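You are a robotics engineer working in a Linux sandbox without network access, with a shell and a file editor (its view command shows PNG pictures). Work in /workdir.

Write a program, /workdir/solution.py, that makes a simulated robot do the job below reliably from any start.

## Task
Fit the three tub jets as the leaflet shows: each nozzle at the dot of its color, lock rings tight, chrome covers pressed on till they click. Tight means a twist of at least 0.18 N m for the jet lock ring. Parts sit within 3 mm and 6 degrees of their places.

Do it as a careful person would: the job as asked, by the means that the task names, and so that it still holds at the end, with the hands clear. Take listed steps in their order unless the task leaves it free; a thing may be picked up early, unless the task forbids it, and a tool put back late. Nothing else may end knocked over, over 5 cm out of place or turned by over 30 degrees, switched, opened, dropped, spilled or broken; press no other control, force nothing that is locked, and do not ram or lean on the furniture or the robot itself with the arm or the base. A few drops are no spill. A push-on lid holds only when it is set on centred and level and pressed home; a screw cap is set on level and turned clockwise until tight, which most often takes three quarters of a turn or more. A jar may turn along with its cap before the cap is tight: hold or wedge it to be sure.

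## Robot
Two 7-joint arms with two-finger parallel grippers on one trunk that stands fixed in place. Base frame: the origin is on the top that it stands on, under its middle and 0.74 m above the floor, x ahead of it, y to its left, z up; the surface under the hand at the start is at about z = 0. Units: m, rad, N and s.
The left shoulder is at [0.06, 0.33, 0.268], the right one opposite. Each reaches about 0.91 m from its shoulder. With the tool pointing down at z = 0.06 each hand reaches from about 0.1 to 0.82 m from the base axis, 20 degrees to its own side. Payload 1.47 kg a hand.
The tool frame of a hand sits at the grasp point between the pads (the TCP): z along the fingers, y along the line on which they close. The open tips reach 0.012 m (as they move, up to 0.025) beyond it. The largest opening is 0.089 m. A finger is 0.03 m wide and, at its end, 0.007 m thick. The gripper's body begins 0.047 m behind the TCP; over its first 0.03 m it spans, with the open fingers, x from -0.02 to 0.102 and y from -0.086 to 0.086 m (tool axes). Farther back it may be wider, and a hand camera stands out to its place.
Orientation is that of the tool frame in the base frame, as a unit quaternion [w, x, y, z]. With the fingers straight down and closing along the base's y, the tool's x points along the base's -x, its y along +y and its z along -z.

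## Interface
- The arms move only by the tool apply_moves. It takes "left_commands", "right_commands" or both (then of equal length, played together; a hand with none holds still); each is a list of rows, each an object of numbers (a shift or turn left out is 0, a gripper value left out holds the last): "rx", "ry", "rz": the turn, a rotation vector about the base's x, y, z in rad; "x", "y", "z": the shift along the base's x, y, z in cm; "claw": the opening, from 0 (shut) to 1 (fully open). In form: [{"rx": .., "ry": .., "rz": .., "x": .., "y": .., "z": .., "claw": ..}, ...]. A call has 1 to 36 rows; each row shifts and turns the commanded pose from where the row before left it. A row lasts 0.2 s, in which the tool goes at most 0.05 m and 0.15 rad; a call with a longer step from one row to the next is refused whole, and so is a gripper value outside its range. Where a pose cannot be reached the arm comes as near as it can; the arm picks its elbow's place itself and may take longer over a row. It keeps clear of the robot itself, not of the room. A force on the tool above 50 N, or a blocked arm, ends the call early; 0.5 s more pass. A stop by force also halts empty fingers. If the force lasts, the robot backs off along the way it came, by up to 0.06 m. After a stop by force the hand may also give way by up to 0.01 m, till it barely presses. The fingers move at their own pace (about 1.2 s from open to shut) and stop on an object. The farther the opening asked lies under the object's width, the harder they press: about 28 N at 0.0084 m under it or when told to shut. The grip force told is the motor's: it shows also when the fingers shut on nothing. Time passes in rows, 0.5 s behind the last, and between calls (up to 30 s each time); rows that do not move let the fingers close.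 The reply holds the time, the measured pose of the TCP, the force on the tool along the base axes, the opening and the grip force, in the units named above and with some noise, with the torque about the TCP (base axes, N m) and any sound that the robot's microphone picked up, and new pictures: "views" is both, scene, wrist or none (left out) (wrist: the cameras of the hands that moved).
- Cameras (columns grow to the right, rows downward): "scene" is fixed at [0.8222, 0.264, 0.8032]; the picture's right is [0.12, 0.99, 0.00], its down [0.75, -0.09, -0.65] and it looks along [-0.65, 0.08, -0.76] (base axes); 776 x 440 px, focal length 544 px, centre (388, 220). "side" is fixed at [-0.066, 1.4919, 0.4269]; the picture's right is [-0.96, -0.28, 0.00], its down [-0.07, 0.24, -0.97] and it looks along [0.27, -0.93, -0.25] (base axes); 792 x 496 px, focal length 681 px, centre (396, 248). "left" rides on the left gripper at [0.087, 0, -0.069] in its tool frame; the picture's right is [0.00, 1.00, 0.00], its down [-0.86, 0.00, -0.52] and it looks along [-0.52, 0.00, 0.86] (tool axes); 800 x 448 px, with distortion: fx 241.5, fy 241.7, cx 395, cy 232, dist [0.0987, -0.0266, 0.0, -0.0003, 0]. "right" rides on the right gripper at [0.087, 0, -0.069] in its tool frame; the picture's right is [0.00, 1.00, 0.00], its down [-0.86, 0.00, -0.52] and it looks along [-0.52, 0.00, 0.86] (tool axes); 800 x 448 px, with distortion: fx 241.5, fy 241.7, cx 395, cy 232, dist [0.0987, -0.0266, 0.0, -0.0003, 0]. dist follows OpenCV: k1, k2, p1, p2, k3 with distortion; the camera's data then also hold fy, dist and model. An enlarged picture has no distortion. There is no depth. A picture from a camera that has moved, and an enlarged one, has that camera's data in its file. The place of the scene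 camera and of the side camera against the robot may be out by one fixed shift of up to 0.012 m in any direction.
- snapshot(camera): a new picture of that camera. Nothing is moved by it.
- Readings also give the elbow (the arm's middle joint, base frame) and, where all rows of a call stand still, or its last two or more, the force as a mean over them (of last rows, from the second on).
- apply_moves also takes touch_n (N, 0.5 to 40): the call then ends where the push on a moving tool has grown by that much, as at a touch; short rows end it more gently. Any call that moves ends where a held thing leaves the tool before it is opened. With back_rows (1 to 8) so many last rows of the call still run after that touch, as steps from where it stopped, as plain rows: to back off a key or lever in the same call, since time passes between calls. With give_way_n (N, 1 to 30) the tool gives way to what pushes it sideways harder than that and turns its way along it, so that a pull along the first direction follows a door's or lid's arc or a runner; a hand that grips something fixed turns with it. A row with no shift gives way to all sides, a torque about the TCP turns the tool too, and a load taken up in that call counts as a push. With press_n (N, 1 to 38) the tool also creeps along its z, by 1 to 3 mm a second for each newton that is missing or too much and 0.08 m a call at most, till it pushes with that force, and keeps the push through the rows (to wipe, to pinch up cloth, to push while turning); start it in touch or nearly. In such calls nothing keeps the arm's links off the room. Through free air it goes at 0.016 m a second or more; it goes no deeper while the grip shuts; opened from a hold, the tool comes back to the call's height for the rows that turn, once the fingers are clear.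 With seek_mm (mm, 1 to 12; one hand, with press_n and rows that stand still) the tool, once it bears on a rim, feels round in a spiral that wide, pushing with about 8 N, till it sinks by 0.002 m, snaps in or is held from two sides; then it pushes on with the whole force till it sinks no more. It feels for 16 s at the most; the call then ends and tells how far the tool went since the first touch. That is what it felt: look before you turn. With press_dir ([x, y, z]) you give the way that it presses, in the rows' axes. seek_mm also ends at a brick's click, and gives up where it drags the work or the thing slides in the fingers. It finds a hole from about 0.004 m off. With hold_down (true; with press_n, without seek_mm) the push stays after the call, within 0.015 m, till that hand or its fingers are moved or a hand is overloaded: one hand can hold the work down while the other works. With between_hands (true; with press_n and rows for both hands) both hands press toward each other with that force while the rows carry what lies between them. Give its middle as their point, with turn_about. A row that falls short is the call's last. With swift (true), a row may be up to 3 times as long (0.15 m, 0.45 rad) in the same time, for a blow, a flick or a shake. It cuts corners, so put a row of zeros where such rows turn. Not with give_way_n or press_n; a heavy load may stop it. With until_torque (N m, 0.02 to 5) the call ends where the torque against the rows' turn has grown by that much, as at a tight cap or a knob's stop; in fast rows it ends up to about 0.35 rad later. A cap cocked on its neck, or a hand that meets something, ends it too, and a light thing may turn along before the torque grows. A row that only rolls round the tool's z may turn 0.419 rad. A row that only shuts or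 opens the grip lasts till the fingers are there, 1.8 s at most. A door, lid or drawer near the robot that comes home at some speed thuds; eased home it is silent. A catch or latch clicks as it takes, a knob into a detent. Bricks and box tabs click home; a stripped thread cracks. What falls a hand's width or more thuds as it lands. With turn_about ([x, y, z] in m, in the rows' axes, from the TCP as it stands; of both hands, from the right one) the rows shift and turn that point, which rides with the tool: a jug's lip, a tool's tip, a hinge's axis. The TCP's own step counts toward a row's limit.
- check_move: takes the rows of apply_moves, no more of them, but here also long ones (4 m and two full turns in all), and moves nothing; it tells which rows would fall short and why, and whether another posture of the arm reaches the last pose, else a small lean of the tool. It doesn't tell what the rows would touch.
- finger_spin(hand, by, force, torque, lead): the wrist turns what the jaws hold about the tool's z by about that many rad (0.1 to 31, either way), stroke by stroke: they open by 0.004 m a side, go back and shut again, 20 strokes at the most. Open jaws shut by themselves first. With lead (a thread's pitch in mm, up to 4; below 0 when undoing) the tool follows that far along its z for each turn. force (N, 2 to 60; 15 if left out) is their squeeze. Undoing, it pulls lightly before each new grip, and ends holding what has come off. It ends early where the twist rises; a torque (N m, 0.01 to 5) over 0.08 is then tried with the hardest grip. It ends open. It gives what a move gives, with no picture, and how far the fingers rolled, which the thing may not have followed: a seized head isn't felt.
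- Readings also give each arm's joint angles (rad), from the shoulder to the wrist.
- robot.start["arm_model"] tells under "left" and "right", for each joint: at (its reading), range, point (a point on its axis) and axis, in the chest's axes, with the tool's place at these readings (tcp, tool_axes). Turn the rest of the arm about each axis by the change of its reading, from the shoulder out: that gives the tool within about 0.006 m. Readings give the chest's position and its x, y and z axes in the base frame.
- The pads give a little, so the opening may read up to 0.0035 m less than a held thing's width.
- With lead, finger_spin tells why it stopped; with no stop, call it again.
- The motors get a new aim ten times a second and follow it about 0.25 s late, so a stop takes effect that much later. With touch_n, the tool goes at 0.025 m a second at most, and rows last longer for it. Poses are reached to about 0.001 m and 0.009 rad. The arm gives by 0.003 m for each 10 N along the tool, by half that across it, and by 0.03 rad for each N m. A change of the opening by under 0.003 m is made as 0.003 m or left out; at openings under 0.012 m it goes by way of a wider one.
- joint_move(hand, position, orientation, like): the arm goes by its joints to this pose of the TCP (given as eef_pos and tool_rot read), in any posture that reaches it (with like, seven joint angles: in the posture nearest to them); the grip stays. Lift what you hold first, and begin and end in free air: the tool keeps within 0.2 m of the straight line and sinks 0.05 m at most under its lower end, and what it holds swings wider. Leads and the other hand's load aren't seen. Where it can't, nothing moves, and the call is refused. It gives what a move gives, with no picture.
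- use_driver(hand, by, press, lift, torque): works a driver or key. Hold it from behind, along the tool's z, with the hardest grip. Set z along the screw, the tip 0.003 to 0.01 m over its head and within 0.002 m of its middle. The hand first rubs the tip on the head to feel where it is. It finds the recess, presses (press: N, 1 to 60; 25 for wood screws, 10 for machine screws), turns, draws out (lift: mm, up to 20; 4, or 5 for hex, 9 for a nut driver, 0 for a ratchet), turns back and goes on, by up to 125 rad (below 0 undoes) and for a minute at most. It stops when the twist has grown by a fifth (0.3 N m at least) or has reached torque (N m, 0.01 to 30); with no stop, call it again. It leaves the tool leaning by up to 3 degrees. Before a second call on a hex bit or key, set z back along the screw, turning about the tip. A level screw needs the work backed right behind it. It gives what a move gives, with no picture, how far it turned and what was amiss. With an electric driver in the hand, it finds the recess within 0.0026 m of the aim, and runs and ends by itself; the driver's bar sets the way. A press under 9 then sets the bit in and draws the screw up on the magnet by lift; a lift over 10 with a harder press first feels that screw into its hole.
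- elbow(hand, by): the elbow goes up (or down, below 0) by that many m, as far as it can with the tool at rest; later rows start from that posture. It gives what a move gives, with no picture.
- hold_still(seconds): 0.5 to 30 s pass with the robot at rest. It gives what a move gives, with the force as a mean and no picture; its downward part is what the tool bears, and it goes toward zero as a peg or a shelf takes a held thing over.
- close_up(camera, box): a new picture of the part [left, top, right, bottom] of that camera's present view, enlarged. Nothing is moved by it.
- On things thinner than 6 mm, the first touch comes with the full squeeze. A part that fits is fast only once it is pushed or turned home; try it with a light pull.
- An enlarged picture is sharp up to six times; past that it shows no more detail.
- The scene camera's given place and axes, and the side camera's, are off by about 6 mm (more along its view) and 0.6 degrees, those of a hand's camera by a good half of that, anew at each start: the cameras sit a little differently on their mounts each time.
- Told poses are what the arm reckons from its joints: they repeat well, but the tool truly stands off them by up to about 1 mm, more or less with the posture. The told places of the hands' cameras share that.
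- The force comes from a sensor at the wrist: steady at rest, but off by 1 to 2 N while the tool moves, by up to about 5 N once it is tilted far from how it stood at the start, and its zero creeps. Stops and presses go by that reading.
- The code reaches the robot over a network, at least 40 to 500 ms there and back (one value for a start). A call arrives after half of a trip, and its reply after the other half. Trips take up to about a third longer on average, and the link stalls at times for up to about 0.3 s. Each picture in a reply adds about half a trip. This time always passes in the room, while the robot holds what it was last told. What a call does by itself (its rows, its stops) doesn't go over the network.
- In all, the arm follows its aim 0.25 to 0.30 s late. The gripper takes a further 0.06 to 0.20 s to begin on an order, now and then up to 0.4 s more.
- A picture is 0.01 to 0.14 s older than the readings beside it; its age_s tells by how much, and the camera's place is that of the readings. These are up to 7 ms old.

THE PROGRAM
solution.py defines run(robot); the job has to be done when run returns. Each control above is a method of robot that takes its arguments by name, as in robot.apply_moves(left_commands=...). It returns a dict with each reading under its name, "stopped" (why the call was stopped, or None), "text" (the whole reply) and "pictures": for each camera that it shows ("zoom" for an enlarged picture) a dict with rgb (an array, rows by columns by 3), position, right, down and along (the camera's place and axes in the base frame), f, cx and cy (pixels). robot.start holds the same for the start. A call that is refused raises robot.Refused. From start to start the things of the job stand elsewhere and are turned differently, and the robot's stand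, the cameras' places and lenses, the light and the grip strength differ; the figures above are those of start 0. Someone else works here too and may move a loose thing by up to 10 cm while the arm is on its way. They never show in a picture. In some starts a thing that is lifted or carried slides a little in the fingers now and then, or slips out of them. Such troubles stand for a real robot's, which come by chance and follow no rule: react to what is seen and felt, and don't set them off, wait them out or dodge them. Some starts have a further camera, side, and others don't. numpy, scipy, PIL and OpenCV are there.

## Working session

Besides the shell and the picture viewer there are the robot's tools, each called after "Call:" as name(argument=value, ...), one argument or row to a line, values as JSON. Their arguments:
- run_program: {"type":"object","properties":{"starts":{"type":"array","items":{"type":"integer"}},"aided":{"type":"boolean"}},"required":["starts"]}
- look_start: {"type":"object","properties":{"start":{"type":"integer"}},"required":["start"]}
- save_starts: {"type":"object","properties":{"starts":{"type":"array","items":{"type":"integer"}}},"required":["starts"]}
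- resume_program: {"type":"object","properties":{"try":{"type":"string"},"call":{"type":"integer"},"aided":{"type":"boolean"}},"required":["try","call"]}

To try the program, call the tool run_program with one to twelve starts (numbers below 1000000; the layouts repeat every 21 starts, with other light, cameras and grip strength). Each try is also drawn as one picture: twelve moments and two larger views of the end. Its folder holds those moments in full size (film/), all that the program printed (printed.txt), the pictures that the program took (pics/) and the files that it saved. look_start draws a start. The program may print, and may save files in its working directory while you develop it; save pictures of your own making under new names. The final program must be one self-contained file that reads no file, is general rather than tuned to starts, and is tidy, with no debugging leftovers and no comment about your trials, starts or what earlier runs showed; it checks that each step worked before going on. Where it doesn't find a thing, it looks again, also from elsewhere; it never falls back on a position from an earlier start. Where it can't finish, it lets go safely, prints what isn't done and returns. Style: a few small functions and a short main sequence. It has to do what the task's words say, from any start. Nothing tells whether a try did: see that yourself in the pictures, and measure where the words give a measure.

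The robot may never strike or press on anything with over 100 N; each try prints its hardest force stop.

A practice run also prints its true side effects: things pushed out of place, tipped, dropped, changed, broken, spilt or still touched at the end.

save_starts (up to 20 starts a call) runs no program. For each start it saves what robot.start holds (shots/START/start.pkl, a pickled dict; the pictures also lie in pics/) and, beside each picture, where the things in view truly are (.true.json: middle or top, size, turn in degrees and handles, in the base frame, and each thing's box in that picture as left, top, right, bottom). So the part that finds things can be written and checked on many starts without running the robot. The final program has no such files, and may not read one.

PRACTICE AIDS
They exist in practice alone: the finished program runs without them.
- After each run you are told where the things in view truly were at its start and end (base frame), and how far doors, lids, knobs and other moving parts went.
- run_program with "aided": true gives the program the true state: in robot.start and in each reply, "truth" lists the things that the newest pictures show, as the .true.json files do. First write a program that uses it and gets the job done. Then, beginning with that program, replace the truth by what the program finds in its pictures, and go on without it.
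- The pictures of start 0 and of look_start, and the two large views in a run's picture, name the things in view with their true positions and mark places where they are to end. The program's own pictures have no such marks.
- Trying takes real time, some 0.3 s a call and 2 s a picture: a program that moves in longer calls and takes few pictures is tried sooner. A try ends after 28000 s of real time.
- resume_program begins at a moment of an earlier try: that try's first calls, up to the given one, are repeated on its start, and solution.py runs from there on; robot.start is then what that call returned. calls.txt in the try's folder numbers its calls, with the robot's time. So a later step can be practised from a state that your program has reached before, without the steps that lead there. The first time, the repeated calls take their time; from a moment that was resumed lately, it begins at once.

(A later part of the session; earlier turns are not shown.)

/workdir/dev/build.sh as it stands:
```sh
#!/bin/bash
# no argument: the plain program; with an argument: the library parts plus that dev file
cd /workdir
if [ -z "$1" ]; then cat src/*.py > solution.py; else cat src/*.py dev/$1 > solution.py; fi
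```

Call:
run_program(
  starts=[88,89,90,91,92,93,94,95,96,97,98,99],
)

```text
start 88: the program ran to its end; ended at 948 s after 458 calls; force stops 0; side effects: none; picture: runs/042_start88/film.png
truly, at the start (base frame, m): blue jet nozzle middle [0.317, 0.634, 0.035], turned -142.0 degrees; jet gasket middle [0.213, 0.135, 0.017], turned -90.0 degrees; yellow jet nozzle middle [0.226, 0.596, 0.035], turned -45.0 degrees; jet gasket middle [0.258, 0.05, 0.017], turned -90.0 degrees; grey jet nozzle middle [0.307, 0.58, 0.035], turned 31.0 degrees; jet gasket middle [0.303, 0.135, 0.017], turned -90.0 degrees; jet lock ring middle [0.403, 0.6, 0.015], turned -90.0 degrees; chrome jet cover middle [0.375, 0.293, 0.021], turned 8.0 degrees; jet lock ring middle [0.412, 0.516, 0.015], turned -90.0 degrees; chrome jet cover middle [0.431, 0.133, 0.021], turned -157.0 degrees; jet lock ring middle [0.403, 0.43, 0.015], turned -90.0 degrees; chrome jet cover middle [0.41, 0.042, 0.021], turned -21.0 degrees; tub jets leaflet middle [0.6, 0.35, 0.133], turned -90.0 degrees; jet panel middle [0.253, 0.35, 0.039], turned -90.0 degrees; tub jets board middle [0.328, 0.35, 0.007], turned -90.0 degrees; teal pajama top middle [0.31, -0.228, 0.022], its own corners (two of the hem, then the upper outer ends) [[0.333, -0.279, 0.003], [0.304, -0.224, 0.002], [0.372, -0.196, 0.001], [0.195, -0.272, 0.002]], the middle of its top edge [0.275, -0.183, 0.002], 22% lying open
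truly, at the end (base frame, m): blue jet nozzle middle [0.253, 0.45, 0.067], turned -114.0 degrees; jet gasket middle [0.254, 0.25, 0.059], turned -55.0 degrees; yellow jet nozzle middle [0.253, 0.35, 0.067], turned -59.0 degrees; jet gasket middle [0.253, 0.451, 0.059], turned 0.0 degrees; grey jet nozzle middle [0.254, 0.25, 0.067], turned 2.0 degrees; jet gasket middle [0.254, 0.35, 0.059], turned -26.0 degrees; jet lock ring middle [0.252, 0.45, 0.069], turned -54.0 degrees; chrome jet cover middle [0.253, 0.25, 0.071], turned 41.0 degrees; jet lock ring middle [0.253, 0.35, 0.069], turned -77.0 degrees; chrome jet cover middle [0.253, 0.35, 0.071], turned -76.0 degrees; jet lock ring middle [0.253, 0.25, 0.069], turned -87.0 degrees; chrome jet cover middle [0.253, 0.45, 0.071], turned 121.0 degrees; jet panel middle [0.253, 0.35, 0.039], turned -90.0 degrees; tub jets board middle [0.328, 0.35, 0.007], turned -90.0 degrees; teal pajama top middle [0.31, -0.228, 0.022], its own corners (two of the hem, then the upper outer ends) [[0.333, -0.279, 0.003], [0.304, -0.224, 0.002], [0.372, -0.196, 0.001], [0.195, -0.272, 0.002]], the middle of its top edge [0.275, -0.183, 0.002], 22% lying open; tub jets leaflet middle [0.6, 0.35, 0.133], turned -90.0 degrees

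start 89: the program ran to its end; ended at 1154 s after 482 calls; force stops 1, the hardest at 50 N; side effects: none; picture: runs/042_start89/film.png
truly, at the start (base frame, m): blue jet nozzle middle [0.236, 0.649, 0.035], turned -67.0 degrees; jet gasket middle [0.213, 0.135, 0.017], turned -90.0 degrees; yellow jet nozzle middle [0.164, 0.572, 0.035], turned -150.0 degrees; jet gasket middle [0.258, 0.05, 0.017], turned -90.0 degrees; grey jet nozzle middle [0.259, 0.581, 0.035], turned -176.0 degrees; jet gasket middle [0.303, 0.135, 0.017], turned -90.0 degrees; jet lock ring middle [0.403, 0.6, 0.015], turned -90.0 degrees; chrome jet cover middle [0.435, 0.303, 0.021], turned 44.0 degrees; jet lock ring middle [0.434, 0.529, 0.015], turned -137.0 degrees; chrome jet cover middle [0.371, 0.196, 0.021], turned -175.0 degrees; jet lock ring middle [0.418, 0.398, 0.015], turned -91.0 degrees; chrome jet cover middle [0.417, 0.079, 0.021], turned -155.0 degrees; tub jets leaflet middle [0.601, 0.352, 0.133], turned -90.0 degrees; tub jets board middle [0.328, 0.35, 0.007], turned -90.0 degrees; jet panel middle [0.253, 0.35, 0.039], turned -90.0 degrees; teal pajama top middle [0.31, -0.228, 0.022], its own corners (two of the hem, then the upper outer ends) [[0.333, -0.279, 0.003], [0.304, -0.224, 0.002], [0.372, -0.196, 0.001], [0.195, -0.272, 0.002]], the middle of its top edge [0.275, -0.183, 0.002], 22% lying open
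truly, at the end (base frame, m): blue jet nozzle middle [0.252, 0.451, 0.067], turned -49.0 degrees; jet gasket middle [0.253, 0.25, 0.059], turned -56.0 degrees; yellow jet nozzle middle [0.253, 0.351, 0.067], turned -170.0 degrees; jet gasket middle [0.253, 0.451, 0.06], turned -1.0 degrees; grey jet nozzle middle [0.252, 0.25, 0.067], turned 158.0 degrees; jet gasket middle [0.253, 0.351, 0.059], turned -27.0 degrees; jet lock ring middle [0.253, 0.351, 0.069], turned -115.0 degrees; chrome jet cover middle [0.253, 0.351, 0.071], turned 150.0 degrees; jet lock ring middle [0.253, 0.251, 0.069], turned -177.0 degrees; chrome jet cover middle [0.253, 0.25, 0.071], turned -133.0 degrees; jet lock ring middle [0.253, 0.451, 0.069], turned -78.0 degrees; chrome jet cover middle [0.253, 0.451, 0.071], turned -38.0 degrees; jet panel middle [0.253, 0.351, 0.039], turned -90.0 degrees; tub jets board middle [0.328, 0.35, 0.007], turned -90.0 degrees; teal pajama top middle [0.31, -0.228, 0.022], its own corners (two of the hem, then the upper outer ends) [[0.333, -0.279, 0.003], [0.304, -0.224, 0.002], [0.372, -0.196, 0.001], [0.195, -0.272, 0.002]], the middle of its top edge [0.275, -0.183, 0.002], 22% lying open; tub jets leaflet middle [0.601, 0.352, 0.133], turned -90.0 degrees

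start 90: the program ran to its end; ended at 1162 s after 457 calls; force stops 0; side effects: none; picture: runs/042_start90/film.png
truly, at the start (base frame, m): blue jet nozzle middle [0.195, 0.656, 0.035], turned 29.0 degrees; jet gasket middle [0.213, 0.135, 0.017], turned -90.0 degrees; yellow jet nozzle middle [0.108, 0.438, 0.028], turned 43.0 degrees; jet gasket middle [0.258, 0.05, 0.017], turned -90.0 degrees; grey jet nozzle middle [0.196, 0.564, 0.035], turned -50.0 degrees; jet gasket middle [0.303, 0.135, 0.017], turned -90.0 degrees; jet lock ring middle [0.403, 0.6, 0.015], turned -90.0 degrees; chrome jet cover middle [0.403, 0.28, 0.021], turned -90.0 degrees; jet lock ring middle [0.368, 0.53, 0.015], turned 172.0 degrees; chrome jet cover middle [0.403, 0.19, 0.021], turned -90.0 degrees; jet lock ring middle [0.361, 0.404, 0.015], turned 3.0 degrees; chrome jet cover middle [0.378, 0.075, 0.021], turned -137.0 degrees; teal pajama top middle [0.31, -0.228, 0.022], its own corners (two of the hem, then the upper outer ends) [[0.333, -0.279, 0.003], [0.304, -0.224, 0.002], [0.372, -0.196, 0.001], [0.195, -0.272, 0.002]], the middle of its top edge [0.275, -0.183, 0.002], 22% lying open; jet panel middle [0.253, 0.35, 0.039], turned -90.0 degrees
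truly, at the end (base frame, m): blue jet nozzle middle [0.253, 0.45, 0.067], turned 35.0 degrees; jet gasket middle [0.254, 0.451, 0.059], turned -2.0 degrees; yellow jet nozzle middle [0.253, 0.35, 0.067], turned 29.0 degrees; jet gasket middle [0.253, 0.25, 0.06], turned -56.0 degrees; grey jet nozzle middle [0.253, 0.25, 0.067], turned -86.0 degrees; jet gasket middle [0.254, 0.35, 0.059], turned -28.0 degrees; jet lock ring middle [0.253, 0.25, 0.069], turned -111.0 degrees; chrome jet cover middle [0.253, 0.45, 0.071], turned -2.0 degrees; jet lock ring middle [0.253, 0.35, 0.069], turned -174.0 degrees; chrome jet cover middle [0.253, 0.35, 0.071], turned -19.0 degrees; jet lock ring middle [0.253, 0.45, 0.069], turned 62.0 degrees; chrome jet cover middle [0.253, 0.25, 0.071], turned -72.0 degrees; jet panel middle [0.253, 0.35, 0.039], turned -90.0 degrees; tub jets board middle [0.328, 0.35, 0.007], turned -90.0 degrees; teal pajama top middle [0.31, -0.228, 0.022], its own corners (two of the hem, then the upper outer ends) [[0.333, -0.279, 0.003], [0.304, -0.224, 0.002], [0.372, -0.196, 0.001], [0.195, -0.272, 0.002]], the middle of its top edge [0.275, -0.183, 0.002], 22% lying open; tub jets leaflet middle [0.6, 0.35, 0.133], turned -90.0 degrees

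start 91: the program ran to its end; ended at 955 s after 430 calls; force stops 0; side effects: none; picture: runs/042_start91/film.png
truly, at the start (base frame, m): blue jet nozzle middle [0.265, 0.509, 0.035], turned -124.0 degrees; jet gasket middle [0.213, 0.035, 0.017], turned -90.0 degrees; yellow jet nozzle middle [0.162, 0.489, 0.035], turned -63.0 degrees; jet gasket middle [0.258, -0.05, 0.017], turned -90.0 degrees; grey jet nozzle middle [0.211, 0.467, 0.035], turned -109.0 degrees; jet gasket middle [0.303, 0.035, 0.017], turned -90.0 degrees; jet lock ring middle [0.377, 0.488, 0.015], turned -156.0 degrees; chrome jet cover middle [0.376, 0.196, 0.021], turned -10.0 degrees; jet lock ring middle [0.437, 0.411, 0.015], turned -94.0 degrees; chrome jet cover middle [0.383, 0.093, 0.021], turned -73.0 degrees; jet lock ring middle [0.384, 0.319, 0.015], turned -47.0 degrees; chrome jet cover middle [0.444, -0.059, 0.021], turned 70.0 degrees; jet panel middle [0.253, 0.25, 0.039], turned -90.0 degrees; tub jets leaflet middle [0.6, 0.25, 0.133], turned -90.0 degrees; tub jets board middle [0.328, 0.25, 0.007], turned -90.0 degrees
truly, at the end (base frame, m): blue jet nozzle middle [0.253, 0.351, 0.067], turned -111.0 degrees; jet gasket middle [0.254, 0.351, 0.059], turned -27.0 degrees; yellow jet nozzle middle [0.252, 0.25, 0.067], turned -46.0 degrees; jet gasket middle [0.253, 0.15, 0.059], turned -76.0 degrees; grey jet nozzle middle [0.253, 0.151, 0.067], turned -155.0 degrees; jet gasket middle [0.254, 0.25, 0.059], turned -67.0 degrees; jet lock ring middle [0.253, 0.151, 0.069], turned 168.0 degrees; chrome jet cover middle [0.253, 0.351, 0.071], turned 61.0 degrees; jet lock ring middle [0.253, 0.251, 0.069], turned -115.0 degrees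; chrome jet cover middle [0.253, 0.251, 0.071], turned -10.0 degrees; jet lock ring middle [0.253, 0.351, 0.07], turned 2.0 degrees; chrome jet cover middle [0.253, 0.151, 0.071], turned 123.0 degrees; jet panel middle [0.253, 0.251, 0.039], turned -90.0 degrees; tub jets board middle [0.328, 0.25, 0.007], turned -90.0 degrees; teal pajama top middle [0.31, -0.328, 0.022], its own corners (two of the hem, then the upper outer ends) [[0.333, -0.379, 0.003], [0.304, -0.324, 0.002], [0.372, -0.296, 0.001], [0.195, -0.372, 0.002]], the middle of its top edge [0.275, -0.283, 0.002], 22% lying open; tub jets leaflet middle [0.6, 0.25, 0.133], turned -90.0 degrees

start 92: the program ran to its end; ended at 1035 s after 496 calls; force stops 0; side effects: none; picture: runs/042_start92/film.png
truly, at the start (base frame, m): blue jet nozzle middle [0.307, 0.684, 0.035], turned 100.0 degrees; jet gasket middle [0.213, 0.135, 0.017], turned -90.0 degrees; yellow jet nozzle middle [0.163, 0.539, 0.035], turned 91.0 degrees; jet gasket middle [0.258, 0.05, 0.017], turned -90.0 degrees; grey jet nozzle middle [0.222, 0.581, 0.035], turned 129.0 degrees; jet gasket middle [0.303, 0.135, 0.017], turned -90.0 degrees; jet lock ring middle [0.437, 0.602, 0.015], turned 68.0 degrees; chrome jet cover middle [0.403, 0.28, 0.021], turned -90.0 degrees; jet lock ring middle [0.376, 0.523, 0.015], turned 127.0 degrees; chrome jet cover middle [0.425, 0.196, 0.021], turned -104.0 degrees; jet lock ring middle [0.403, 0.43, 0.015], turned -90.0 degrees; chrome jet cover middle [0.422, 0.045, 0.021], turned 31.0 degrees; teal pajama top middle [0.31, -0.228, 0.022], its own corners (two of the hem, then the upper outer ends) [[0.333, -0.279, 0.003], [0.304, -0.224, 0.002], [0.372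, -0.196, 0.001], [0.195, -0.272, 0.002]], the middle of its top edge [0.275, -0.183, 0.002], 22% lying open; tub jets leaflet middle [0.6, 0.35, 0.133], turned -90.0 degrees; folded pajama top middle [0.577, -0.264, 0.031], turned 1.0 degrees; folded pajama top middle [0.576, -0.256, 0.01], turned -1.0 degrees
truly, at the end (base frame, m): blue jet nozzle middle [0.252, 0.45, 0.067], turned 117.0 degrees; jet gasket middle [0.252, 0.25, 0.059], turned -56.0 degrees; yellow jet nozzle middle [0.251, 0.35, 0.067], turned 7.0 degrees; jet gasket middle [0.253, 0.451, 0.059], turned -1.0 degrees; grey jet nozzle middle [0.251, 0.251, 0.067], turned 91.0 degrees; jet gasket middle [0.252, 0.351, 0.059], turned -28.0 degrees; jet lock ring middle [0.252, 0.45, 0.069], turned 99.0 degrees; chrome jet cover middle [0.251, 0.25, 0.071], turned -47.0 degrees; jet lock ring middle [0.251, 0.35, 0.069], turned 139.0 degrees; chrome jet cover middle [0.251, 0.35, 0.071], turned -29.0 degrees; jet lock ring middle [0.251, 0.25, 0.069], turned -97.0 degrees; chrome jet cover middle [0.252, 0.45, 0.071], turned 149.0 degrees; jet panel middle [0.251, 0.35, 0.039], turned -90.0 degrees; tub jets board middle [0.328, 0.35, 0.007], turned -90.0 degrees; teal pajama top middle [0.31, -0.228, 0.022], its own corners (two of the hem, then the upper outer ends) [[0.333, -0.279, 0.003], [0.304, -0.224, 0.002], [0.372, -0.196, 0.001], [0.195, -0.272, 0.002]], the middle of its top edge [0.275, -0.183, 0.002], 22% lying open; tub jets leaflet middle [0.6, 0.35, 0.133], turned -90.0 degrees

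start 93: the program ran to its end; ended at 1002 s after 464 calls; force stops 0; side effects: none; picture: runs/042_start93/film.png
truly, at the start (base frame, m): blue jet nozzle middle [0.181, 0.778, 0.028], turned -10.0 degrees; jet gasket middle [0.213, 0.135, 0.017], turned -90.0 degrees; yellow jet nozzle middle [0.235, 0.56, 0.035], turned 1.0 degrees; jet gasket middle [0.258, 0.05, 0.017], turned -90.0 degrees; grey jet nozzle middle [0.33, 0.559, 0.035], turned 42.0 degrees; jet gasket middle [0.303, 0.135, 0.017], turned -90.0 degrees; jet lock ring middle [0.403, 0.6, 0.015], turned -90.0 degrees; chrome jet cover middle [0.403, 0.28, 0.021], turned -90.0 degrees; jet lock ring middle [0.397, 0.525, 0.015], turned 56.0 degrees; chrome jet cover middle [0.405, 0.211, 0.021], turned 0.0 degrees; jet lock ring middle [0.419, 0.447, 0.015], turned 5.0 degrees; chrome jet cover middle [0.374, 0.11, 0.021], turned 5.0 degrees; teal pajama top middle [0.31, -0.228, 0.022], its own corners (two of the hem, then the upper outer ends) [[0.333, -0.279, 0.003], [0.304, -0.224, 0.002], [0.372, -0.196, 0.001], [0.195, -0.272, 0.002]], the middle of its top edge [0.275, -0.183, 0.002], 22% lying open
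truly, at the end (base frame, m): blue jet nozzle middle [0.253, 0.45, 0.067], turned -1.0 degrees; jet gasket middle [0.254, 0.249, 0.059], turned -56.0 degrees; yellow jet nozzle middle [0.253, 0.349, 0.067], turned 7.0 degrees; jet gasket middle [0.254, 0.45, 0.059], turned -12.0 degrees; grey jet nozzle middle [0.253, 0.25, 0.067], turned 24.0 degrees; jet gasket middle [0.254, 0.35, 0.059], turned -28.0 degrees; jet lock ring middle [0.253, 0.45, 0.069], turned -62.0 degrees; chrome jet cover middle [0.254, 0.25, 0.071], turned -6.0 degrees; jet lock ring middle [0.253, 0.35, 0.069], turned 63.0 degrees; chrome jet cover middle [0.254, 0.35, 0.071], turned 78.0 degrees; jet lock ring middle [0.253, 0.25, 0.069], turned -8.0 degrees; chrome jet cover middle [0.253, 0.45, 0.071], turned 118.0 degrees; jet panel middle [0.253, 0.35, 0.039], turned -90.0 degrees; tub jets board middle [0.328, 0.35, 0.007], turned -90.0 degrees; teal pajama top middle [0.31, -0.228, 0.022], its own corners (two of the hem, then the upper outer ends) [[0.333, -0.279, 0.003], [0.304, -0.224, 0.002], [0.372, -0.196, 0.001], [0.195, -0.272, 0.002]], the middle of its top edge [0.275, -0.183, 0.002], 22% lying open; tub jets leaflet middle [0.6, 0.35, 0.133], turned -90.0 degrees

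start 94: the program ran to its end; ended at 958 s after 433 calls; force stops 0; side effects: none; picture: runs/042_start94/film.png
truly, at the start (base frame, m): blue jet nozzle middle [0.164, 0.739, 0.028], turned -111.0 degrees; jet gasket middle [0.213, 0.135, 0.017], turned -90.0 degrees; yellow jet nozzle middle [0.107, 0.557, 0.028], turned -152.0 degrees; jet gasket middle [0.258, 0.05, 0.017], turned -90.0 degrees; grey jet nozzle middle [0.287, 0.582, 0.035], turned -81.0 degrees; jet gasket middle [0.303, 0.135, 0.017], turned -90.0 degrees; jet lock ring middle [0.365, 0.585, 0.015], turned 28.0 degrees; chrome jet cover middle [0.396, 0.29, 0.021], turned -96.0 degrees; jet lock ring middle [0.403, 0.515, 0.015], turned -90.0 degrees; chrome jet cover middle [0.442, 0.181, 0.021], turned -150.0 degrees; jet lock ring middle [0.403, 0.43, 0.015], turned -90.0 degrees; chrome jet cover middle [0.403, 0.1, 0.021], turned -90.0 degrees; tub jets leaflet middle [0.6, 0.35, 0.133], turned -90.0 degrees; jet panel middle [0.253, 0.35, 0.039], turned -90.0 degrees; tub jets board middle [0.328, 0.35, 0.007], turned -90.0 degrees; teal pajama top middle [0.31, -0.228, 0.022], its own corners (two of the hem, then the upper outer ends) [[0.333, -0.279, 0.003], [0.304, -0.224, 0.002], [0.372, -0.196, 0.001], [0.195, -0.272, 0.002]], the middle of its top edge [0.275, -0.183, 0.002], 22% lying open
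truly, at the end (base frame, m): blue jet nozzle middle [0.253, 0.45, 0.067], turned -113.0 degrees; jet gasket middle [0.253, 0.45, 0.06], turned -2.0 degrees; yellow jet nozzle middle [0.253, 0.35, 0.067], turned -173.0 degrees; jet gasket middle [0.252, 0.25, 0.059], turned -55.0 degrees; grey jet nozzle middle [0.252, 0.25, 0.067], turned -111.0 degrees; jet gasket middle [0.253, 0.35, 0.059], turned -31.0 degrees; jet lock ring middle [0.252, 0.25, 0.069], turned 13.0 degrees; chrome jet cover middle [0.253, 0.45, 0.071], turned -8.0 degrees; jet lock ring middle [0.252, 0.35, 0.069], turned -77.0 degrees; chrome jet cover middle [0.253, 0.35, 0.071], turned -50.0 degrees; jet lock ring middle [0.253, 0.45, 0.069], turned -36.0 degrees; chrome jet cover middle [0.252, 0.25, 0.071], turned -36.0 degrees; jet panel middle [0.252, 0.35, 0.039], turned -90.0 degrees; tub jets board middle [0.328, 0.35, 0.007], turned -90.0 degrees; teal pajama top middle [0.31, -0.228, 0.022], its own corners (two of the hem, then the upper outer ends) [[0.333, -0.279, 0.003], [0.304, -0.224, 0.002], [0.372, -0.196, 0.001], [0.195, -0.272, 0.002]], the middle of its top edge [0.275, -0.183, 0.002], 22% lying open; tub jets leaflet middle [0.6, 0.35, 0.133], turned -90.0 degrees

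start 95: the program ran to its end; ended at 1134 s after 484 calls; force stops 0; side effects: none; picture: runs/042_start95/film.png
truly, at the start (base frame, m): blue jet nozzle middle [0.296, 0.672, 0.035], turned -23.0 degrees; jet gasket middle [0.213, 0.135, 0.017], turned -90.0 degrees; yellow jet nozzle middle [0.189, 0.574, 0.035], turned -44.0 degrees; jet gasket middle [0.258, 0.05, 0.017], turned -90.0 degrees; grey jet nozzle middle [0.267, 0.553, 0.035], turned -107.0 degrees; jet gasket middle [0.303, 0.135, 0.017], turned -90.0 degrees; jet lock ring middle [0.403, 0.6, 0.015], turned -90.0 degrees; chrome jet cover middle [0.428, 0.305, 0.021], turned -72.0 degrees; jet lock ring middle [0.386, 0.494, 0.015], turned 78.0 degrees; chrome jet cover middle [0.386, 0.219, 0.021], turned 160.0 degrees; jet lock ring middle [0.364, 0.4, 0.015], turned -175.0 degrees; chrome jet cover middle [0.428, 0.032, 0.021], turned 96.0 degrees; jet panel middle [0.253, 0.35, 0.039], turned -90.0 degrees; tub jets board middle [0.328, 0.35, 0.007], turned -90.0 degrees; tub jets leaflet middle [0.6, 0.35, 0.133], turned -90.0 degrees; teal pajama top middle [0.31, -0.228, 0.022], its own corners (two of the hem, then the upper outer ends) [[0.333, -0.279, 0.003], [0.304, -0.224, 0.002], [0.372, -0.196, 0.001], [0.195, -0.272, 0.002]], the middle of its top edge [0.275, -0.183, 0.002], 22% lying open
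truly, at the end (base frame, m): blue jet nozzle middle [0.254, 0.45, 0.067], turned -6.0 degrees; jet gasket middle [0.254, 0.25, 0.059], turned -67.0 degrees; yellow jet nozzle middle [0.254, 0.35, 0.067], turned -52.0 degrees; jet gasket middle [0.254, 0.45, 0.059], turned 0.0 degrees; grey jet nozzle middle [0.253, 0.25, 0.067], turned -144.0 degrees; jet gasket middle [0.254, 0.35, 0.059], turned -39.0 degrees; jet lock ring middle [0.254, 0.45, 0.069], turned -62.0 degrees; chrome jet cover middle [0.253, 0.35, 0.071], turned 20.0 degrees; jet lock ring middle [0.253, 0.35, 0.069], turned 96.0 degrees; chrome jet cover middle [0.253, 0.25, 0.071], turned -157.0 degrees; jet lock ring middle [0.253, 0.25, 0.069], turned -172.0 degrees; chrome jet cover middle [0.254, 0.45, 0.071], turned -148.0 degrees; jet panel middle [0.253, 0.35, 0.039], turned -90.0 degrees; tub jets board middle [0.328, 0.35, 0.007], turned -90.0 degrees; teal pajama top middle [0.31, -0.228, 0.022], its own corners (two of the hem, then the upper outer ends) [[0.333, -0.279, 0.003], [0.304, -0.224, 0.002], [0.372, -0.196, 0.001], [0.195, -0.272, 0.002]], the middle of its top edge [0.275, -0.183, 0.002], 22% lying open; tub jets leaflet middle [0.6, 0.35, 0.133], turned -90.0 degrees

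start 96: the program ran to its end; ended at 1066 s after 453 calls; force stops 0; side effects: none; picture: runs/042_start96/film.png
truly, at the start (base frame, m): blue jet nozzle middle [0.234, 0.638, 0.035], turned -11.0 degrees; jet gasket middle [0.213, 0.135, 0.017], turned -90.0 degrees; yellow jet nozzle middle [0.109, 0.53, 0.028], turned 115.0 degrees; jet gasket middle [0.258, 0.05, 0.017], turned -90.0 degrees; grey jet nozzle middle [0.26, 0.584, 0.035], turned 103.0 degrees; jet gasket middle [0.303, 0.135, 0.017], turned -90.0 degrees; jet lock ring middle [0.403, 0.6, 0.015], turned -90.0 degrees; chrome jet cover middle [0.376, 0.296, 0.021], turned 8.0 degrees; jet lock ring middle [0.403, 0.515, 0.015], turned -90.0 degrees; chrome jet cover middle [0.403, 0.19, 0.021], turned -90.0 degrees; jet lock ring middle [0.421, 0.426, 0.015], turned -24.0 degrees; chrome jet cover middle [0.379, 0.08, 0.021], turned -117.0 degrees; jet panel middle [0.253, 0.35, 0.039], turned -90.0 degrees; tub jets board middle [0.328, 0.35, 0.007], turned -90.0 degrees; tub jets leaflet middle [0.604, 0.346, 0.133], turned -90.0 degrees; teal pajama top middle [0.31, -0.228, 0.022], its own corners (two of the hem, then the upper outer ends) [[0.333, -0.279, 0.003], [0.304, -0.224, 0.002], [0.372, -0.196, 0.001], [0.195, -0.272, 0.002]], the middle of its top edge [0.275, -0.183, 0.002], 22% lying open
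truly, at the end (base frame, m): blue jet nozzle middle [0.253, 0.45, 0.067], turned 8.0 degrees; jet gasket middle [0.253, 0.25, 0.059], turned -56.0 degrees; yellow jet nozzle middle [0.253, 0.35, 0.067], turned 87.0 degrees; jet gasket middle [0.254, 0.451, 0.06], turned -1.0 degrees; grey jet nozzle middle [0.252, 0.25, 0.067], turned 79.0 degrees; jet gasket middle [0.253, 0.35, 0.059], turned -27.0 degrees; jet lock ring middle [0.253, 0.45, 0.069], turned -56.0 degrees; chrome jet cover middle [0.253, 0.25, 0.071], turned 40.0 degrees; jet lock ring middle [0.253, 0.35, 0.069], turned -77.0 degrees; chrome jet cover middle [0.253, 0.35, 0.071], turned -19.0 degrees; jet lock ring middle [0.253, 0.25, 0.069], turned -19.0 degrees; chrome jet cover middle [0.253, 0.45, 0.071], turned 1.0 degrees; jet panel middle [0.253, 0.35, 0.039], turned -90.0 degrees; tub jets board middle [0.328, 0.35, 0.007], turned -90.0 degrees; teal pajama top middle [0.31, -0.228, 0.022], its own corners (two of the hem, then the upper outer ends) [[0.333, -0.279, 0.003], [0.304, -0.224, 0.002], [0.372, -0.196, 0.001], [0.195, -0.272, 0.002]], the middle of its top edge [0.275, -0.183, 0.002], 22% lying open; tub jets leaflet middle [0.604, 0.346, 0.133], turned -90.0 degrees

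start 97: the program ran to its end; ended at 1033 s after 500 calls; force stops 0; side effects: none; picture: runs/042_start97/film.png
truly, at the start (base frame, m): blue jet nozzle middle [0.234, 0.646, 0.035], turned 127.0 degrees; jet gasket middle [0.213, 0.135, 0.017], turned -90.0 degrees; yellow jet nozzle middle [0.109, 0.558, 0.028], turned -89.0 degrees; jet gasket middle [0.258, 0.05, 0.017], turned -90.0 degrees; grey jet nozzle middle [0.328, 0.585, 0.035], turned 27.0 degrees; jet gasket middle [0.303, 0.135, 0.017], turned -90.0 degrees; jet lock ring middle [0.421, 0.59, 0.015], turned 90.0 degrees; chrome jet cover middle [0.43, 0.279, 0.021], turned -73.0 degrees; jet lock ring middle [0.403, 0.515, 0.015], turned -90.0 degrees; chrome jet cover middle [0.374, 0.197, 0.021], turned 3.0 degrees; jet lock ring middle [0.403, 0.43, 0.015], turned -90.0 degrees; chrome jet cover middle [0.422, 0.053, 0.021], turned 3.0 degrees; jet panel middle [0.253, 0.35, 0.039], turned -90.0 degrees; tub jets board middle [0.328, 0.35, 0.007], turned -90.0 degrees; tub jets leaflet middle [0.6, 0.35, 0.133], turned -90.0 degrees; teal pajama top middle [0.31, -0.228, 0.022], its own corners (two of the hem, then the upper outer ends) [[0.333, -0.279, 0.003], [0.304, -0.224, 0.002], [0.372, -0.196, 0.001], [0.195, -0.272, 0.002]], the middle of its top edge [0.275, -0.183, 0.002], 22% lying open
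truly, at the end (base frame, m): blue jet nozzle middle [0.252, 0.449, 0.067], turned 145.0 degrees; jet gasket middle [0.252, 0.249, 0.059], turned -56.0 degrees; yellow jet nozzle middle [0.252, 0.35, 0.067], turned -117.0 degrees; jet gasket middle [0.252, 0.45, 0.059], turned -11.0 degrees; grey jet nozzle middle [0.252, 0.249, 0.067], turned 9.0 degrees; jet gasket middle [0.253, 0.35, 0.059], turned -28.0 degrees; jet lock ring middle [0.252, 0.449, 0.069], turned 119.0 degrees; chrome jet cover middle [0.252, 0.349, 0.071], turned 21.0 degrees; jet lock ring middle [0.252, 0.349, 0.069], turned -76.0 degrees; chrome jet cover middle [0.252, 0.249, 0.071], turned 47.0 degrees; jet lock ring middle [0.252, 0.249, 0.069], turned -90.0 degrees; chrome jet cover middle [0.252, 0.449, 0.071], turned 120.0 degrees; jet panel middle [0.252, 0.349, 0.039], turned -90.0 degrees; tub jets board middle [0.328, 0.35, 0.007], turned -90.0 degrees; teal pajama top middle [0.31, -0.228, 0.022], its own corners (two of the hem, then the upper outer ends) [[0.333, -0.279, 0.003], [0.304, -0.224, 0.002], [0.372, -0.196, 0.001], [0.195, -0.272, 0.002]], the middle of its top edge [0.275, -0.183, 0.002], 22% lying open; tub jets leaflet middle [0.6, 0.35, 0.133], turned -90.0 degrees

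start 98: the program ran to its end; ended at 1143 s after 510 calls; force stops 0; side effects: none; picture: runs/042_start98/film.png
truly, at the start (base frame, m): blue jet nozzle middle [0.248, 0.692, 0.035], turned 112.0 degrees; jet gasket middle [0.213, 0.135, 0.017], turned -90.0 degrees; yellow jet nozzle middle [0.107, 0.585, 0.014], turned -93.0 degrees; jet gasket middle [0.258, 0.05, 0.017], turned -90.0 degrees; grey jet nozzle middle [0.266, 0.567, 0.035], turned -2.0 degrees; jet gasket middle [0.303, 0.135, 0.017], turned -90.0 degrees; jet lock ring middle [0.403, 0.6, 0.015], turned -90.0 degrees; chrome jet cover middle [0.403, 0.28, 0.021], turned -90.0 degrees; jet lock ring middle [0.418, 0.534, 0.015], turned -81.0 degrees; chrome jet cover middle [0.394, 0.197, 0.021], turned -4.0 degrees; jet lock ring middle [0.361, 0.439, 0.015], turned 137.0 degrees; chrome jet cover middle [0.386, 0.098, 0.021], turned 3.0 degrees; teal pajama top middle [0.31, -0.228, 0.022], its own corners (two of the hem, then the upper outer ends) [[0.333, -0.279, 0.003], [0.304, -0.224, 0.002], [0.372, -0.196, 0.001], [0.195, -0.272, 0.002]], the middle of its top edge [0.275, -0.183, 0.002], 22% lying open; jet panel middle [0.253, 0.35, 0.039], turned -90.0 degrees; tub jets board middle [0.328, 0.35, 0.007], turned -90.0 degrees; tub jets leaflet middle [0.6, 0.35, 0.133], turned -90.0 degrees
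truly, at the end (base frame, m): blue jet nozzle middle [0.252, 0.45, 0.067], turned 129.0 degrees; jet gasket middle [0.253, 0.451, 0.059], turned -13.0 degrees; yellow jet nozzle middle [0.253, 0.35, 0.067], turned -60.0 degrees; jet gasket middle [0.253, 0.351, 0.059], turned -27.0 degrees; grey jet nozzle middle [0.252, 0.251, 0.067], turned -26.0 degrees; jet gasket middle [0.253, 0.25, 0.059], turned -56.0 degrees; jet lock ring middle [0.252, 0.35, 0.069], turned -86.0 degrees; chrome jet cover middle [0.253, 0.45, 0.071], turned -42.0 degrees; jet lock ring middle [0.252, 0.25, 0.069], turned -136.0 degrees; chrome jet cover middle [0.252, 0.25, 0.071], turned 39.0 degrees; jet lock ring middle [0.253, 0.45, 0.069], turned -169.0 degrees; chrome jet cover middle [0.252, 0.35, 0.071], turned 94.0 degrees; jet panel middle [0.252, 0.35, 0.039], turned -90.0 degrees; tub jets board middle [0.328, 0.35, 0.007], turned -90.0 degrees; teal pajama top middle [0.31, -0.228, 0.022], its own corners (two of the hem, then the upper outer ends) [[0.333, -0.279, 0.003], [0.304, -0.224, 0.002], [0.372, -0.196, 0.001], [0.195, -0.272, 0.002]], the middle of its top edge [0.275, -0.183, 0.002], 22% lying open; tub jets leaflet middle [0.6, 0.35, 0.133], turned -90.0 degrees

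start 99: the program ran to its end; ended at 943 s after 460 calls; force stops 0; side effects: none; picture: runs/042_start99/film.png
truly, at the start (base frame, m): blue jet nozzle middle [0.32, 0.528, 0.035], turned -47.0 degrees; jet gasket middle [0.213, 0.035, 0.017], turned -90.0 degrees; yellow jet nozzle middle [0.2, 0.477, 0.035], turned -173.0 degrees; jet gasket middle [0.258, -0.05, 0.017], turned -90.0 degrees; grey jet nozzle middle [0.271, 0.44, 0.035], turned -104.0 degrees; jet gasket middle [0.303, 0.035, 0.017], turned -90.0 degrees; jet lock ring middle [0.403, 0.5, 0.015], turned -90.0 degrees; chrome jet cover middle [0.425, 0.201, 0.021], turned -53.0 degrees; jet lock ring middle [0.434, 0.416, 0.015], turned 14.0 degrees; chrome jet cover middle [0.375, 0.075, 0.021], turned 79.0 degrees; jet lock ring middle [0.41, 0.301, 0.015], turned -1.0 degrees; chrome jet cover middle [0.434, -0.01, 0.021], turned 75.0 degrees; jet panel middle [0.253, 0.25, 0.039], turned -90.0 degrees; tub jets leaflet middle [0.6, 0.25, 0.133], turned -90.0 degrees; tub jets board middle [0.328, 0.25, 0.007], turned -90.0 degrees
truly, at the end (base frame, m): blue jet nozzle middle [0.251, 0.351, 0.067], turned -34.0 degrees; jet gasket middle [0.254, 0.15, 0.059], turned -87.0 degrees; yellow jet nozzle middle [0.252, 0.251, 0.067], turned 159.0 degrees; jet gasket middle [0.252, 0.351, 0.059], turned -26.0 degrees; grey jet nozzle middle [0.253, 0.151, 0.067], turned 169.0 degrees; jet gasket middle [0.253, 0.25, 0.059], turned -67.0 degrees; jet lock ring middle [0.252, 0.351, 0.069], turned -76.0 degrees; chrome jet cover middle [0.252, 0.251, 0.071], turned -1.0 degrees; jet lock ring middle [0.252, 0.251, 0.069], turned -11.0 degrees; chrome jet cover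 middle [0.253, 0.151, 0.071], turned 122.0 degrees; jet lock ring middle [0.253, 0.151, 0.069], turned -6.0 degrees; chrome jet cover middle [0.252, 0.351, 0.071], turned 167.0 degrees; jet panel middle [0.252, 0.251, 0.039], turned -90.0 degrees; tub jets board middle [0.328, 0.25, 0.007], turned -90.0 degrees; teal pajama top middle [0.31, -0.328, 0.022], its own corners (two of the hem, then the upper outer ends) [[0.333, -0.379, 0.003], [0.304, -0.324, 0.002], [0.372, -0.296, 0.001], [0.195, -0.372, 0.002]], the middle of its top edge [0.275, -0.283, 0.002], 22% lying open; tub jets leaflet middle [0.6, 0.25, 0.133], turned -90.0 degrees
```

```bash
cd /workdir; ls runs/042_start89; for s in 88 89 90 91 92 93 94 95 96 97 98 99; do d=runs/042_start$s; echo "$s printed=$(wc -c < $d/printed.txt) left=$(grep -c 'left the tool' $d/calls.txt) thud=$(grep -c thud $d/calls.txt) snap=$(grep -c snap $d/calls.txt) pop=$(grep -c pop $d/calls.txt) crack=$(grep -c crack $d/calls.txt) spin=$(grep -c finger_spin $d/calls.txt) torque=$(grep -c 'torque asked' $d/calls.txt)"; done; head -c 1200 runs/042_start89/calls.txt
```

```text
calls.txt
film
film.png
pics
printed.txt
solution.py
88 printed=0 left=0 thud=0 snap=0 pop=0 crack=0 spin=3 torque=0
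89 printed=0 left=0 thud=0 snap=0 pop=0 crack=0 spin=3 torque=0
90 printed=0 left=0 thud=0 snap=0 pop=0 crack=0 spin=3 torque=0
91 printed=0 left=0 thud=0 snap=0 pop=0 crack=0 spin=3 torque=0
92 printed=0 left=0 thud=0 snap=0 pop=0 crack=0 spin=3 torque=0
93 printed=0 left=0 thud=0 snap=0 pop=0 crack=0 spin=3 torque=0
94 printed=0 left=0 thud=0 snap=0 pop=0 crack=0 spin=3 torque=0
95 printed=0 left=0 thud=0 snap=0 pop=0 crack=0 spin=3 torque=0
96 printed=0 left=0 thud=0 snap=0 pop=0 crack=0 spin=3 torque=0
97 printed=0 left=0 thud=0 snap=0 pop=0 crack=0 spin=3 torque=0
98 printed=0 left=0 thud=0 snap=0 pop=0 crack=0 spin=3 torque=0
99 printed=0 left=0 thud=0 snap=0 pop=0 crack=0 spin=3 torque=0
1 4.7 s apply_moves
2 10.4 s apply_moves
3 10.7 s close_up
4 13.0 s apply_moves
5 13.3 s close_up
6 17.0 s apply_moves
7 17.3 s close_up
8 19.1 s apply_moves
9 19.5 s close_up
10 23.1 s apply_moves
11 23.5 s close_up
12 27.2 s apply_moves
13 27.5 s close_up
14 29.3 s apply_moves
15 29.7 s close_up
16 33.4 s apply_moves
17 33.7 s close_up
18 35.6 s apply_moves
19 35.9 s close_up
20 39.2 s apply_moves
21 39.6 s close_up
22 43.7 s apply_moves
23 44.0 s close_up
24 48.4 s apply_moves
25 48.7 s close_up
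26 55.7 s apply_moves
27 56.0 s close_up
28 61.8 s apply_moves
29 62.1 s close_up
30 65.5 s apply_moves
31 65.9 s close_up
32 69.9 s apply_moves
33 70.2 s close_up
34 74.5 s apply_moves
35 74.8 s close_up
36 78.5 s apply_moves
37 78.9 s close_up
38 84.6 s apply_moves
39 84.9 s close_up
40 89.0 s apply_moves
41 89.3 s close_up
42 93.2 s apply_moves
43 93.6 s close_up
44 96.2 s check_move
45 97.7 s apply_moves
46 101.7 s apply_moves
47 102.0 s close_up
48 103.6 s apply_moves
49 107.4 s apply_moves
50 109.1 s apply_moves
51 110.4 s apply_moves
52 111.6 s apply_moves
53 112.8 s apply_moves
54 116.5 s apply_moves
55 116.9 s close_up
56 117.4 s close_up
57 119.1 s apply_moves
58 123.7 s apply_
```

View /workdir/runs/042_start89/film.png

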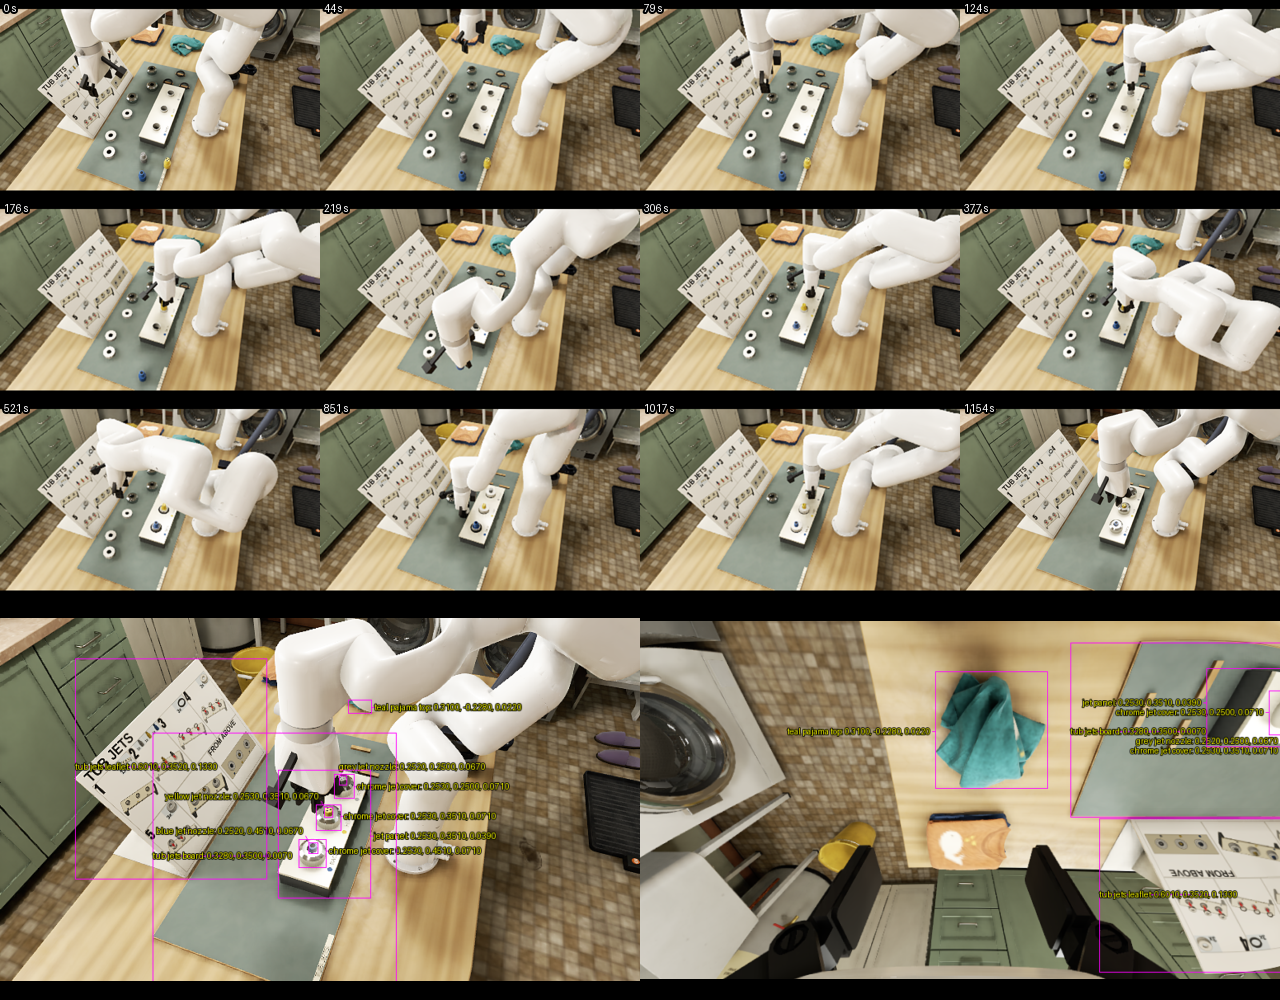

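```bash
cd /workdir && cat dev/log.py; cat dev/sum.py; for s in 88 89 90 91 92 93 94 95 96 97 98 99; do d=runs/042_start$s; echo "$s check_move=$(grep -c check_move $d/calls.txt) close_up=$(grep -c close_up $d/calls.txt)"; done; dev/build.sh log.py
```

```text
# ======== development logging
import time as _time, pickle as _pickle
np.set_printoptions(precision=4, suppress=True, linewidth=200)
_L=[]; _P=[]; _S={'clock':0,'truth':None,'n':0,'pic':0,'depth':0}
def _log(s): _L.append(f"{_S['n']:3d} [{_S['clock']:6.1f}] {'  '*_S['depth']}{s}"); open('log.txt','w').write('\n'.join(_L)+'\n')
def _fmt(x):
    if isinstance(x,Thing): return f"<{x.shape.name} {x.colour or ''} {np.round(x.foot*1000,1)} ax={np.round(x.axis,2)} s={x.score:.2f}{'' if x.bar is None else ' bar=%.2f'%x.bar}>"
    if isinstance(x,Shape): return x.name
    if isinstance(x,np.ndarray): return str(np.round(x*1000,1))
    if isinstance(x,float): return f'{x:.4f}'
    if isinstance(x,(tuple,list)): return '('+', '.join(map(_fmt,x))+')' if len(x)<8 else '..'
    if isinstance(x,dict): return '{'+', '.join(f'{k}:{_fmt(v)}' for k,v in x.items())+'}'
    if isinstance(x,(Hand,Room,View)) or callable(x): return ''
    return str(x)
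class _Robot:
    def __init__(s,r): s._r=r; s.start=r.start; s.Refused=r.Refused
    def __getattr__(s,name):
        f=getattr(s._r,name)
        def call(**kw):
            r=f(**kw); _S['n']+=1; _S['clock']=r.get('clock',_S['clock'])
            if r.get('truth'): _S['truth']=r['truth']
            ex={a:b for a,b in r.items() if not a.startswith(('left','right','chest','stopped')) and a not in('text','pictures','truth','clock','arm_model','stops so far')}
            if name=='close_up': _S['pic']+=1; _log(f"picture #{_S['pic']}")
            elif name=='snapshot': pass
            elif name=='check_move':
                if 'every row' not in r['text']: _log('check '+r['text'][26:170])
            elif r['stopped'] or ex or name!='apply_moves' or 'touch_n' in kw or 'press_n' in kw or (len(kw.get('left_commands',[]))==1 and r['left_finger_force']>1 and r['left_grip_width']>0.005):
                _log(f"{name[:5]} {kw.get('touch_n','')}{'ease' if 'press_n' in kw else ''} p={np.array(r['left_eef_pos'])*1000} w={r['left_grip_width']} ff={r['left_finger_force']} F={r['left_force']} Tz={r['left_ft_torque'][2]} {(r['stopped'] or '').replace('stopped in ','').replace(' (left hand)','').replace('the force on the tool changed by as much as was asked','touch').split('; the comm')[0][:150]} {ex or ''}")
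            return r
        return call
def _wrap(f,name,quiet=False,nest=True):
    def g(*a,**k):
        args=' '.join(filter(None,map(_fmt,a)))
        if nest: _log(f'{name} {args}'); _S['depth']+=1
        try: r=f(*a,**k)
        finally:
            if nest: _S['depth']-=1
        if not (quiet and (r or 'touch_n' in k)): _log(f"{name} -> {_fmt(r)}" if nest else f"{name} {args if quiet else _fmt(a[2:]) if name=='press' else ''} -> {_fmt(r)}")
        return r
    return g
def _fit(f):
    def g(view,guess,*a):
        r=f(view,guess,*a)
        if not _S.get('scan'):
            t=[q for q in (_S['truth'] or []) if r.shape.name in q['name'] and np.linalg.norm(q['centre']-r.middle)<0.02]
            _log(f"fit {_fmt(r)} moved {_fmt(r.foot-guess.foot)}"+(f" err {_fmt(r.middle-t[0]['centre'])} tilt {t[0]['tilt']}" if t else ''))
        return r
    return g
def _quiet(f,name):
    def g(self,*a,**k):
        _S['scan']=1; t=_time.process_time(); old=list(self.things); r=f(self,*a,**k); _S['scan']=0
        _log(f"{name} {_time.process_time()-t:.1f}s "+(_fmt(r) if r is not None else ' '.join(_fmt(x) for x in self.things if x not in old))); return r
    return g
fit=_fit(fit); Room.scan=_quiet(Room.scan,'scan'); Room.sockets_in=_quiet(Room.sockets_in,'sockets'); Hand.move=_wrap(Hand.move,'MOVE',True,False)
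for _n in 'best_grip in_hand press'.split(): globals()[_n]=_wrap(globals()[_n],_n,False,False)
for _n in 'calibrate take put_down stand_up turn_over set_on centre mount'.split():
    if _n in globals(): globals()[_n]=_wrap(globals()[_n],_n)
_cal=calibrate
def calibrate(hand,room):
    r=_cal(hand,room); _log(f'camera mount {hand.mount.tolist()}'); return r
def _resumed(robot, mount, jets, shape):
    robot.start = robot.hold_still(seconds=0.5) | {'pictures': robot._r.snapshot(camera='left')['pictures'], 'arm_model': {'left': {'point': [[0.06,0.33,0]]}}}
    hand = Hand(robot); hand.mount = np.array(mount); room = Room(hand)
    room.jets = {c: Thing(shape, np.array([x*MM, y*MM, HOME[shape]]), UP) for c,(x,y) in jets.items()}; room.leaflet = room.panel_frame()
    return hand, room
_run=run
def run(robot):
    try: _run(_Robot(robot))
    except Exception:
        import traceback; _log('CRASH '+traceback.format_exc()[-1500:]); print('CRASH')
    _log(f'end cpu {_time.process_time():.0f}')
# sum.py RUN : one line per start with what was out of the ordinary
import sys,glob,re
for d in sorted(glob.glob(f'/workdir/runs/{sys.argv[1]}_start*'),key=lambda s:int(s.split('start')[1])):
    try: L=open(d+'/log.txt').read().split('\n')
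    except FileNotFoundError: print(d,'no log'); continue
    ev=[]; cur=''; cnt={}
    def flush():
        exp={'take':1,'set_on':1,'ease':{'nozzle':1,'gasket':1,'ring':1,'cover':2}.get(cur.split()[-1] if cur else '',0),'finge':1,'scan':3}
        odd=[f'{k}x{v}' for k,v in cnt.items() if v>exp.get(k,0)]
        if odd: ev.append(f"{cur}@{at}: {' '.join(odd)}")
    at=0
    for l in L:
        m=re.match(r'\s*(\d+) \[\s*([\d.]+)\]\s+(.*)',l)
        if not m: continue
        n,t,s=m.groups(); w=s.split()
        if w[0]=='mount' and w[1]!='->': flush(); cur=w[1]+' '+w[-1]; cnt={}; at=n
        for key,hit in (('take',w[0]=='take' and w[1]!='->'),('set_on',w[0]=='set_on' and w[1]!='->'),('ease','ease' in w),('finge',w[0]=='finge'),('stand_up',w[0]=='stand_up' and w[1]!='->'),('turn_over',w[0]=='turn_over' and w[1]!='->'),('put_down',w[0]=='put_down' and w[1]!='->'),('centre',w[0]=='centre' and w[1]!='->'),('MOVEFAIL',w[0]=='MOVE' and not re.search(r'(135|190)\. *\]',s)),('FAILED',s=='mount -> False'),('NOSET',s=='set_on -> False'),('scan',w[0]=='scan'),('LIMIT','its limit' in s),('check',w[0]=='check')):
            if hit: cnt[key]=cnt.get(key,0)+1
        h=re.search(r"'heard': '([^']*)'",s)
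        if h and h.group(1)!='snap': cnt[h.group(1)]=cnt.get(h.group(1),0)+1
    flush(); print(d.split('/')[-1],f'{t}s','|',' | '.join(ev))
88 check_move=13 close_up=72
89 check_move=13 close_up=76
90 check_move=13 close_up=64
91 check_move=12 close_up=63
92 check_move=14 close_up=74
93 check_move=12 close_up=68
94 check_move=13 close_up=64
95 check_move=12 close_up=78
96 check_move=12 close_up=63
97 check_move=12 close_up=71
98 check_move=17 close_up=65
99 check_move=12 close_up=65
```

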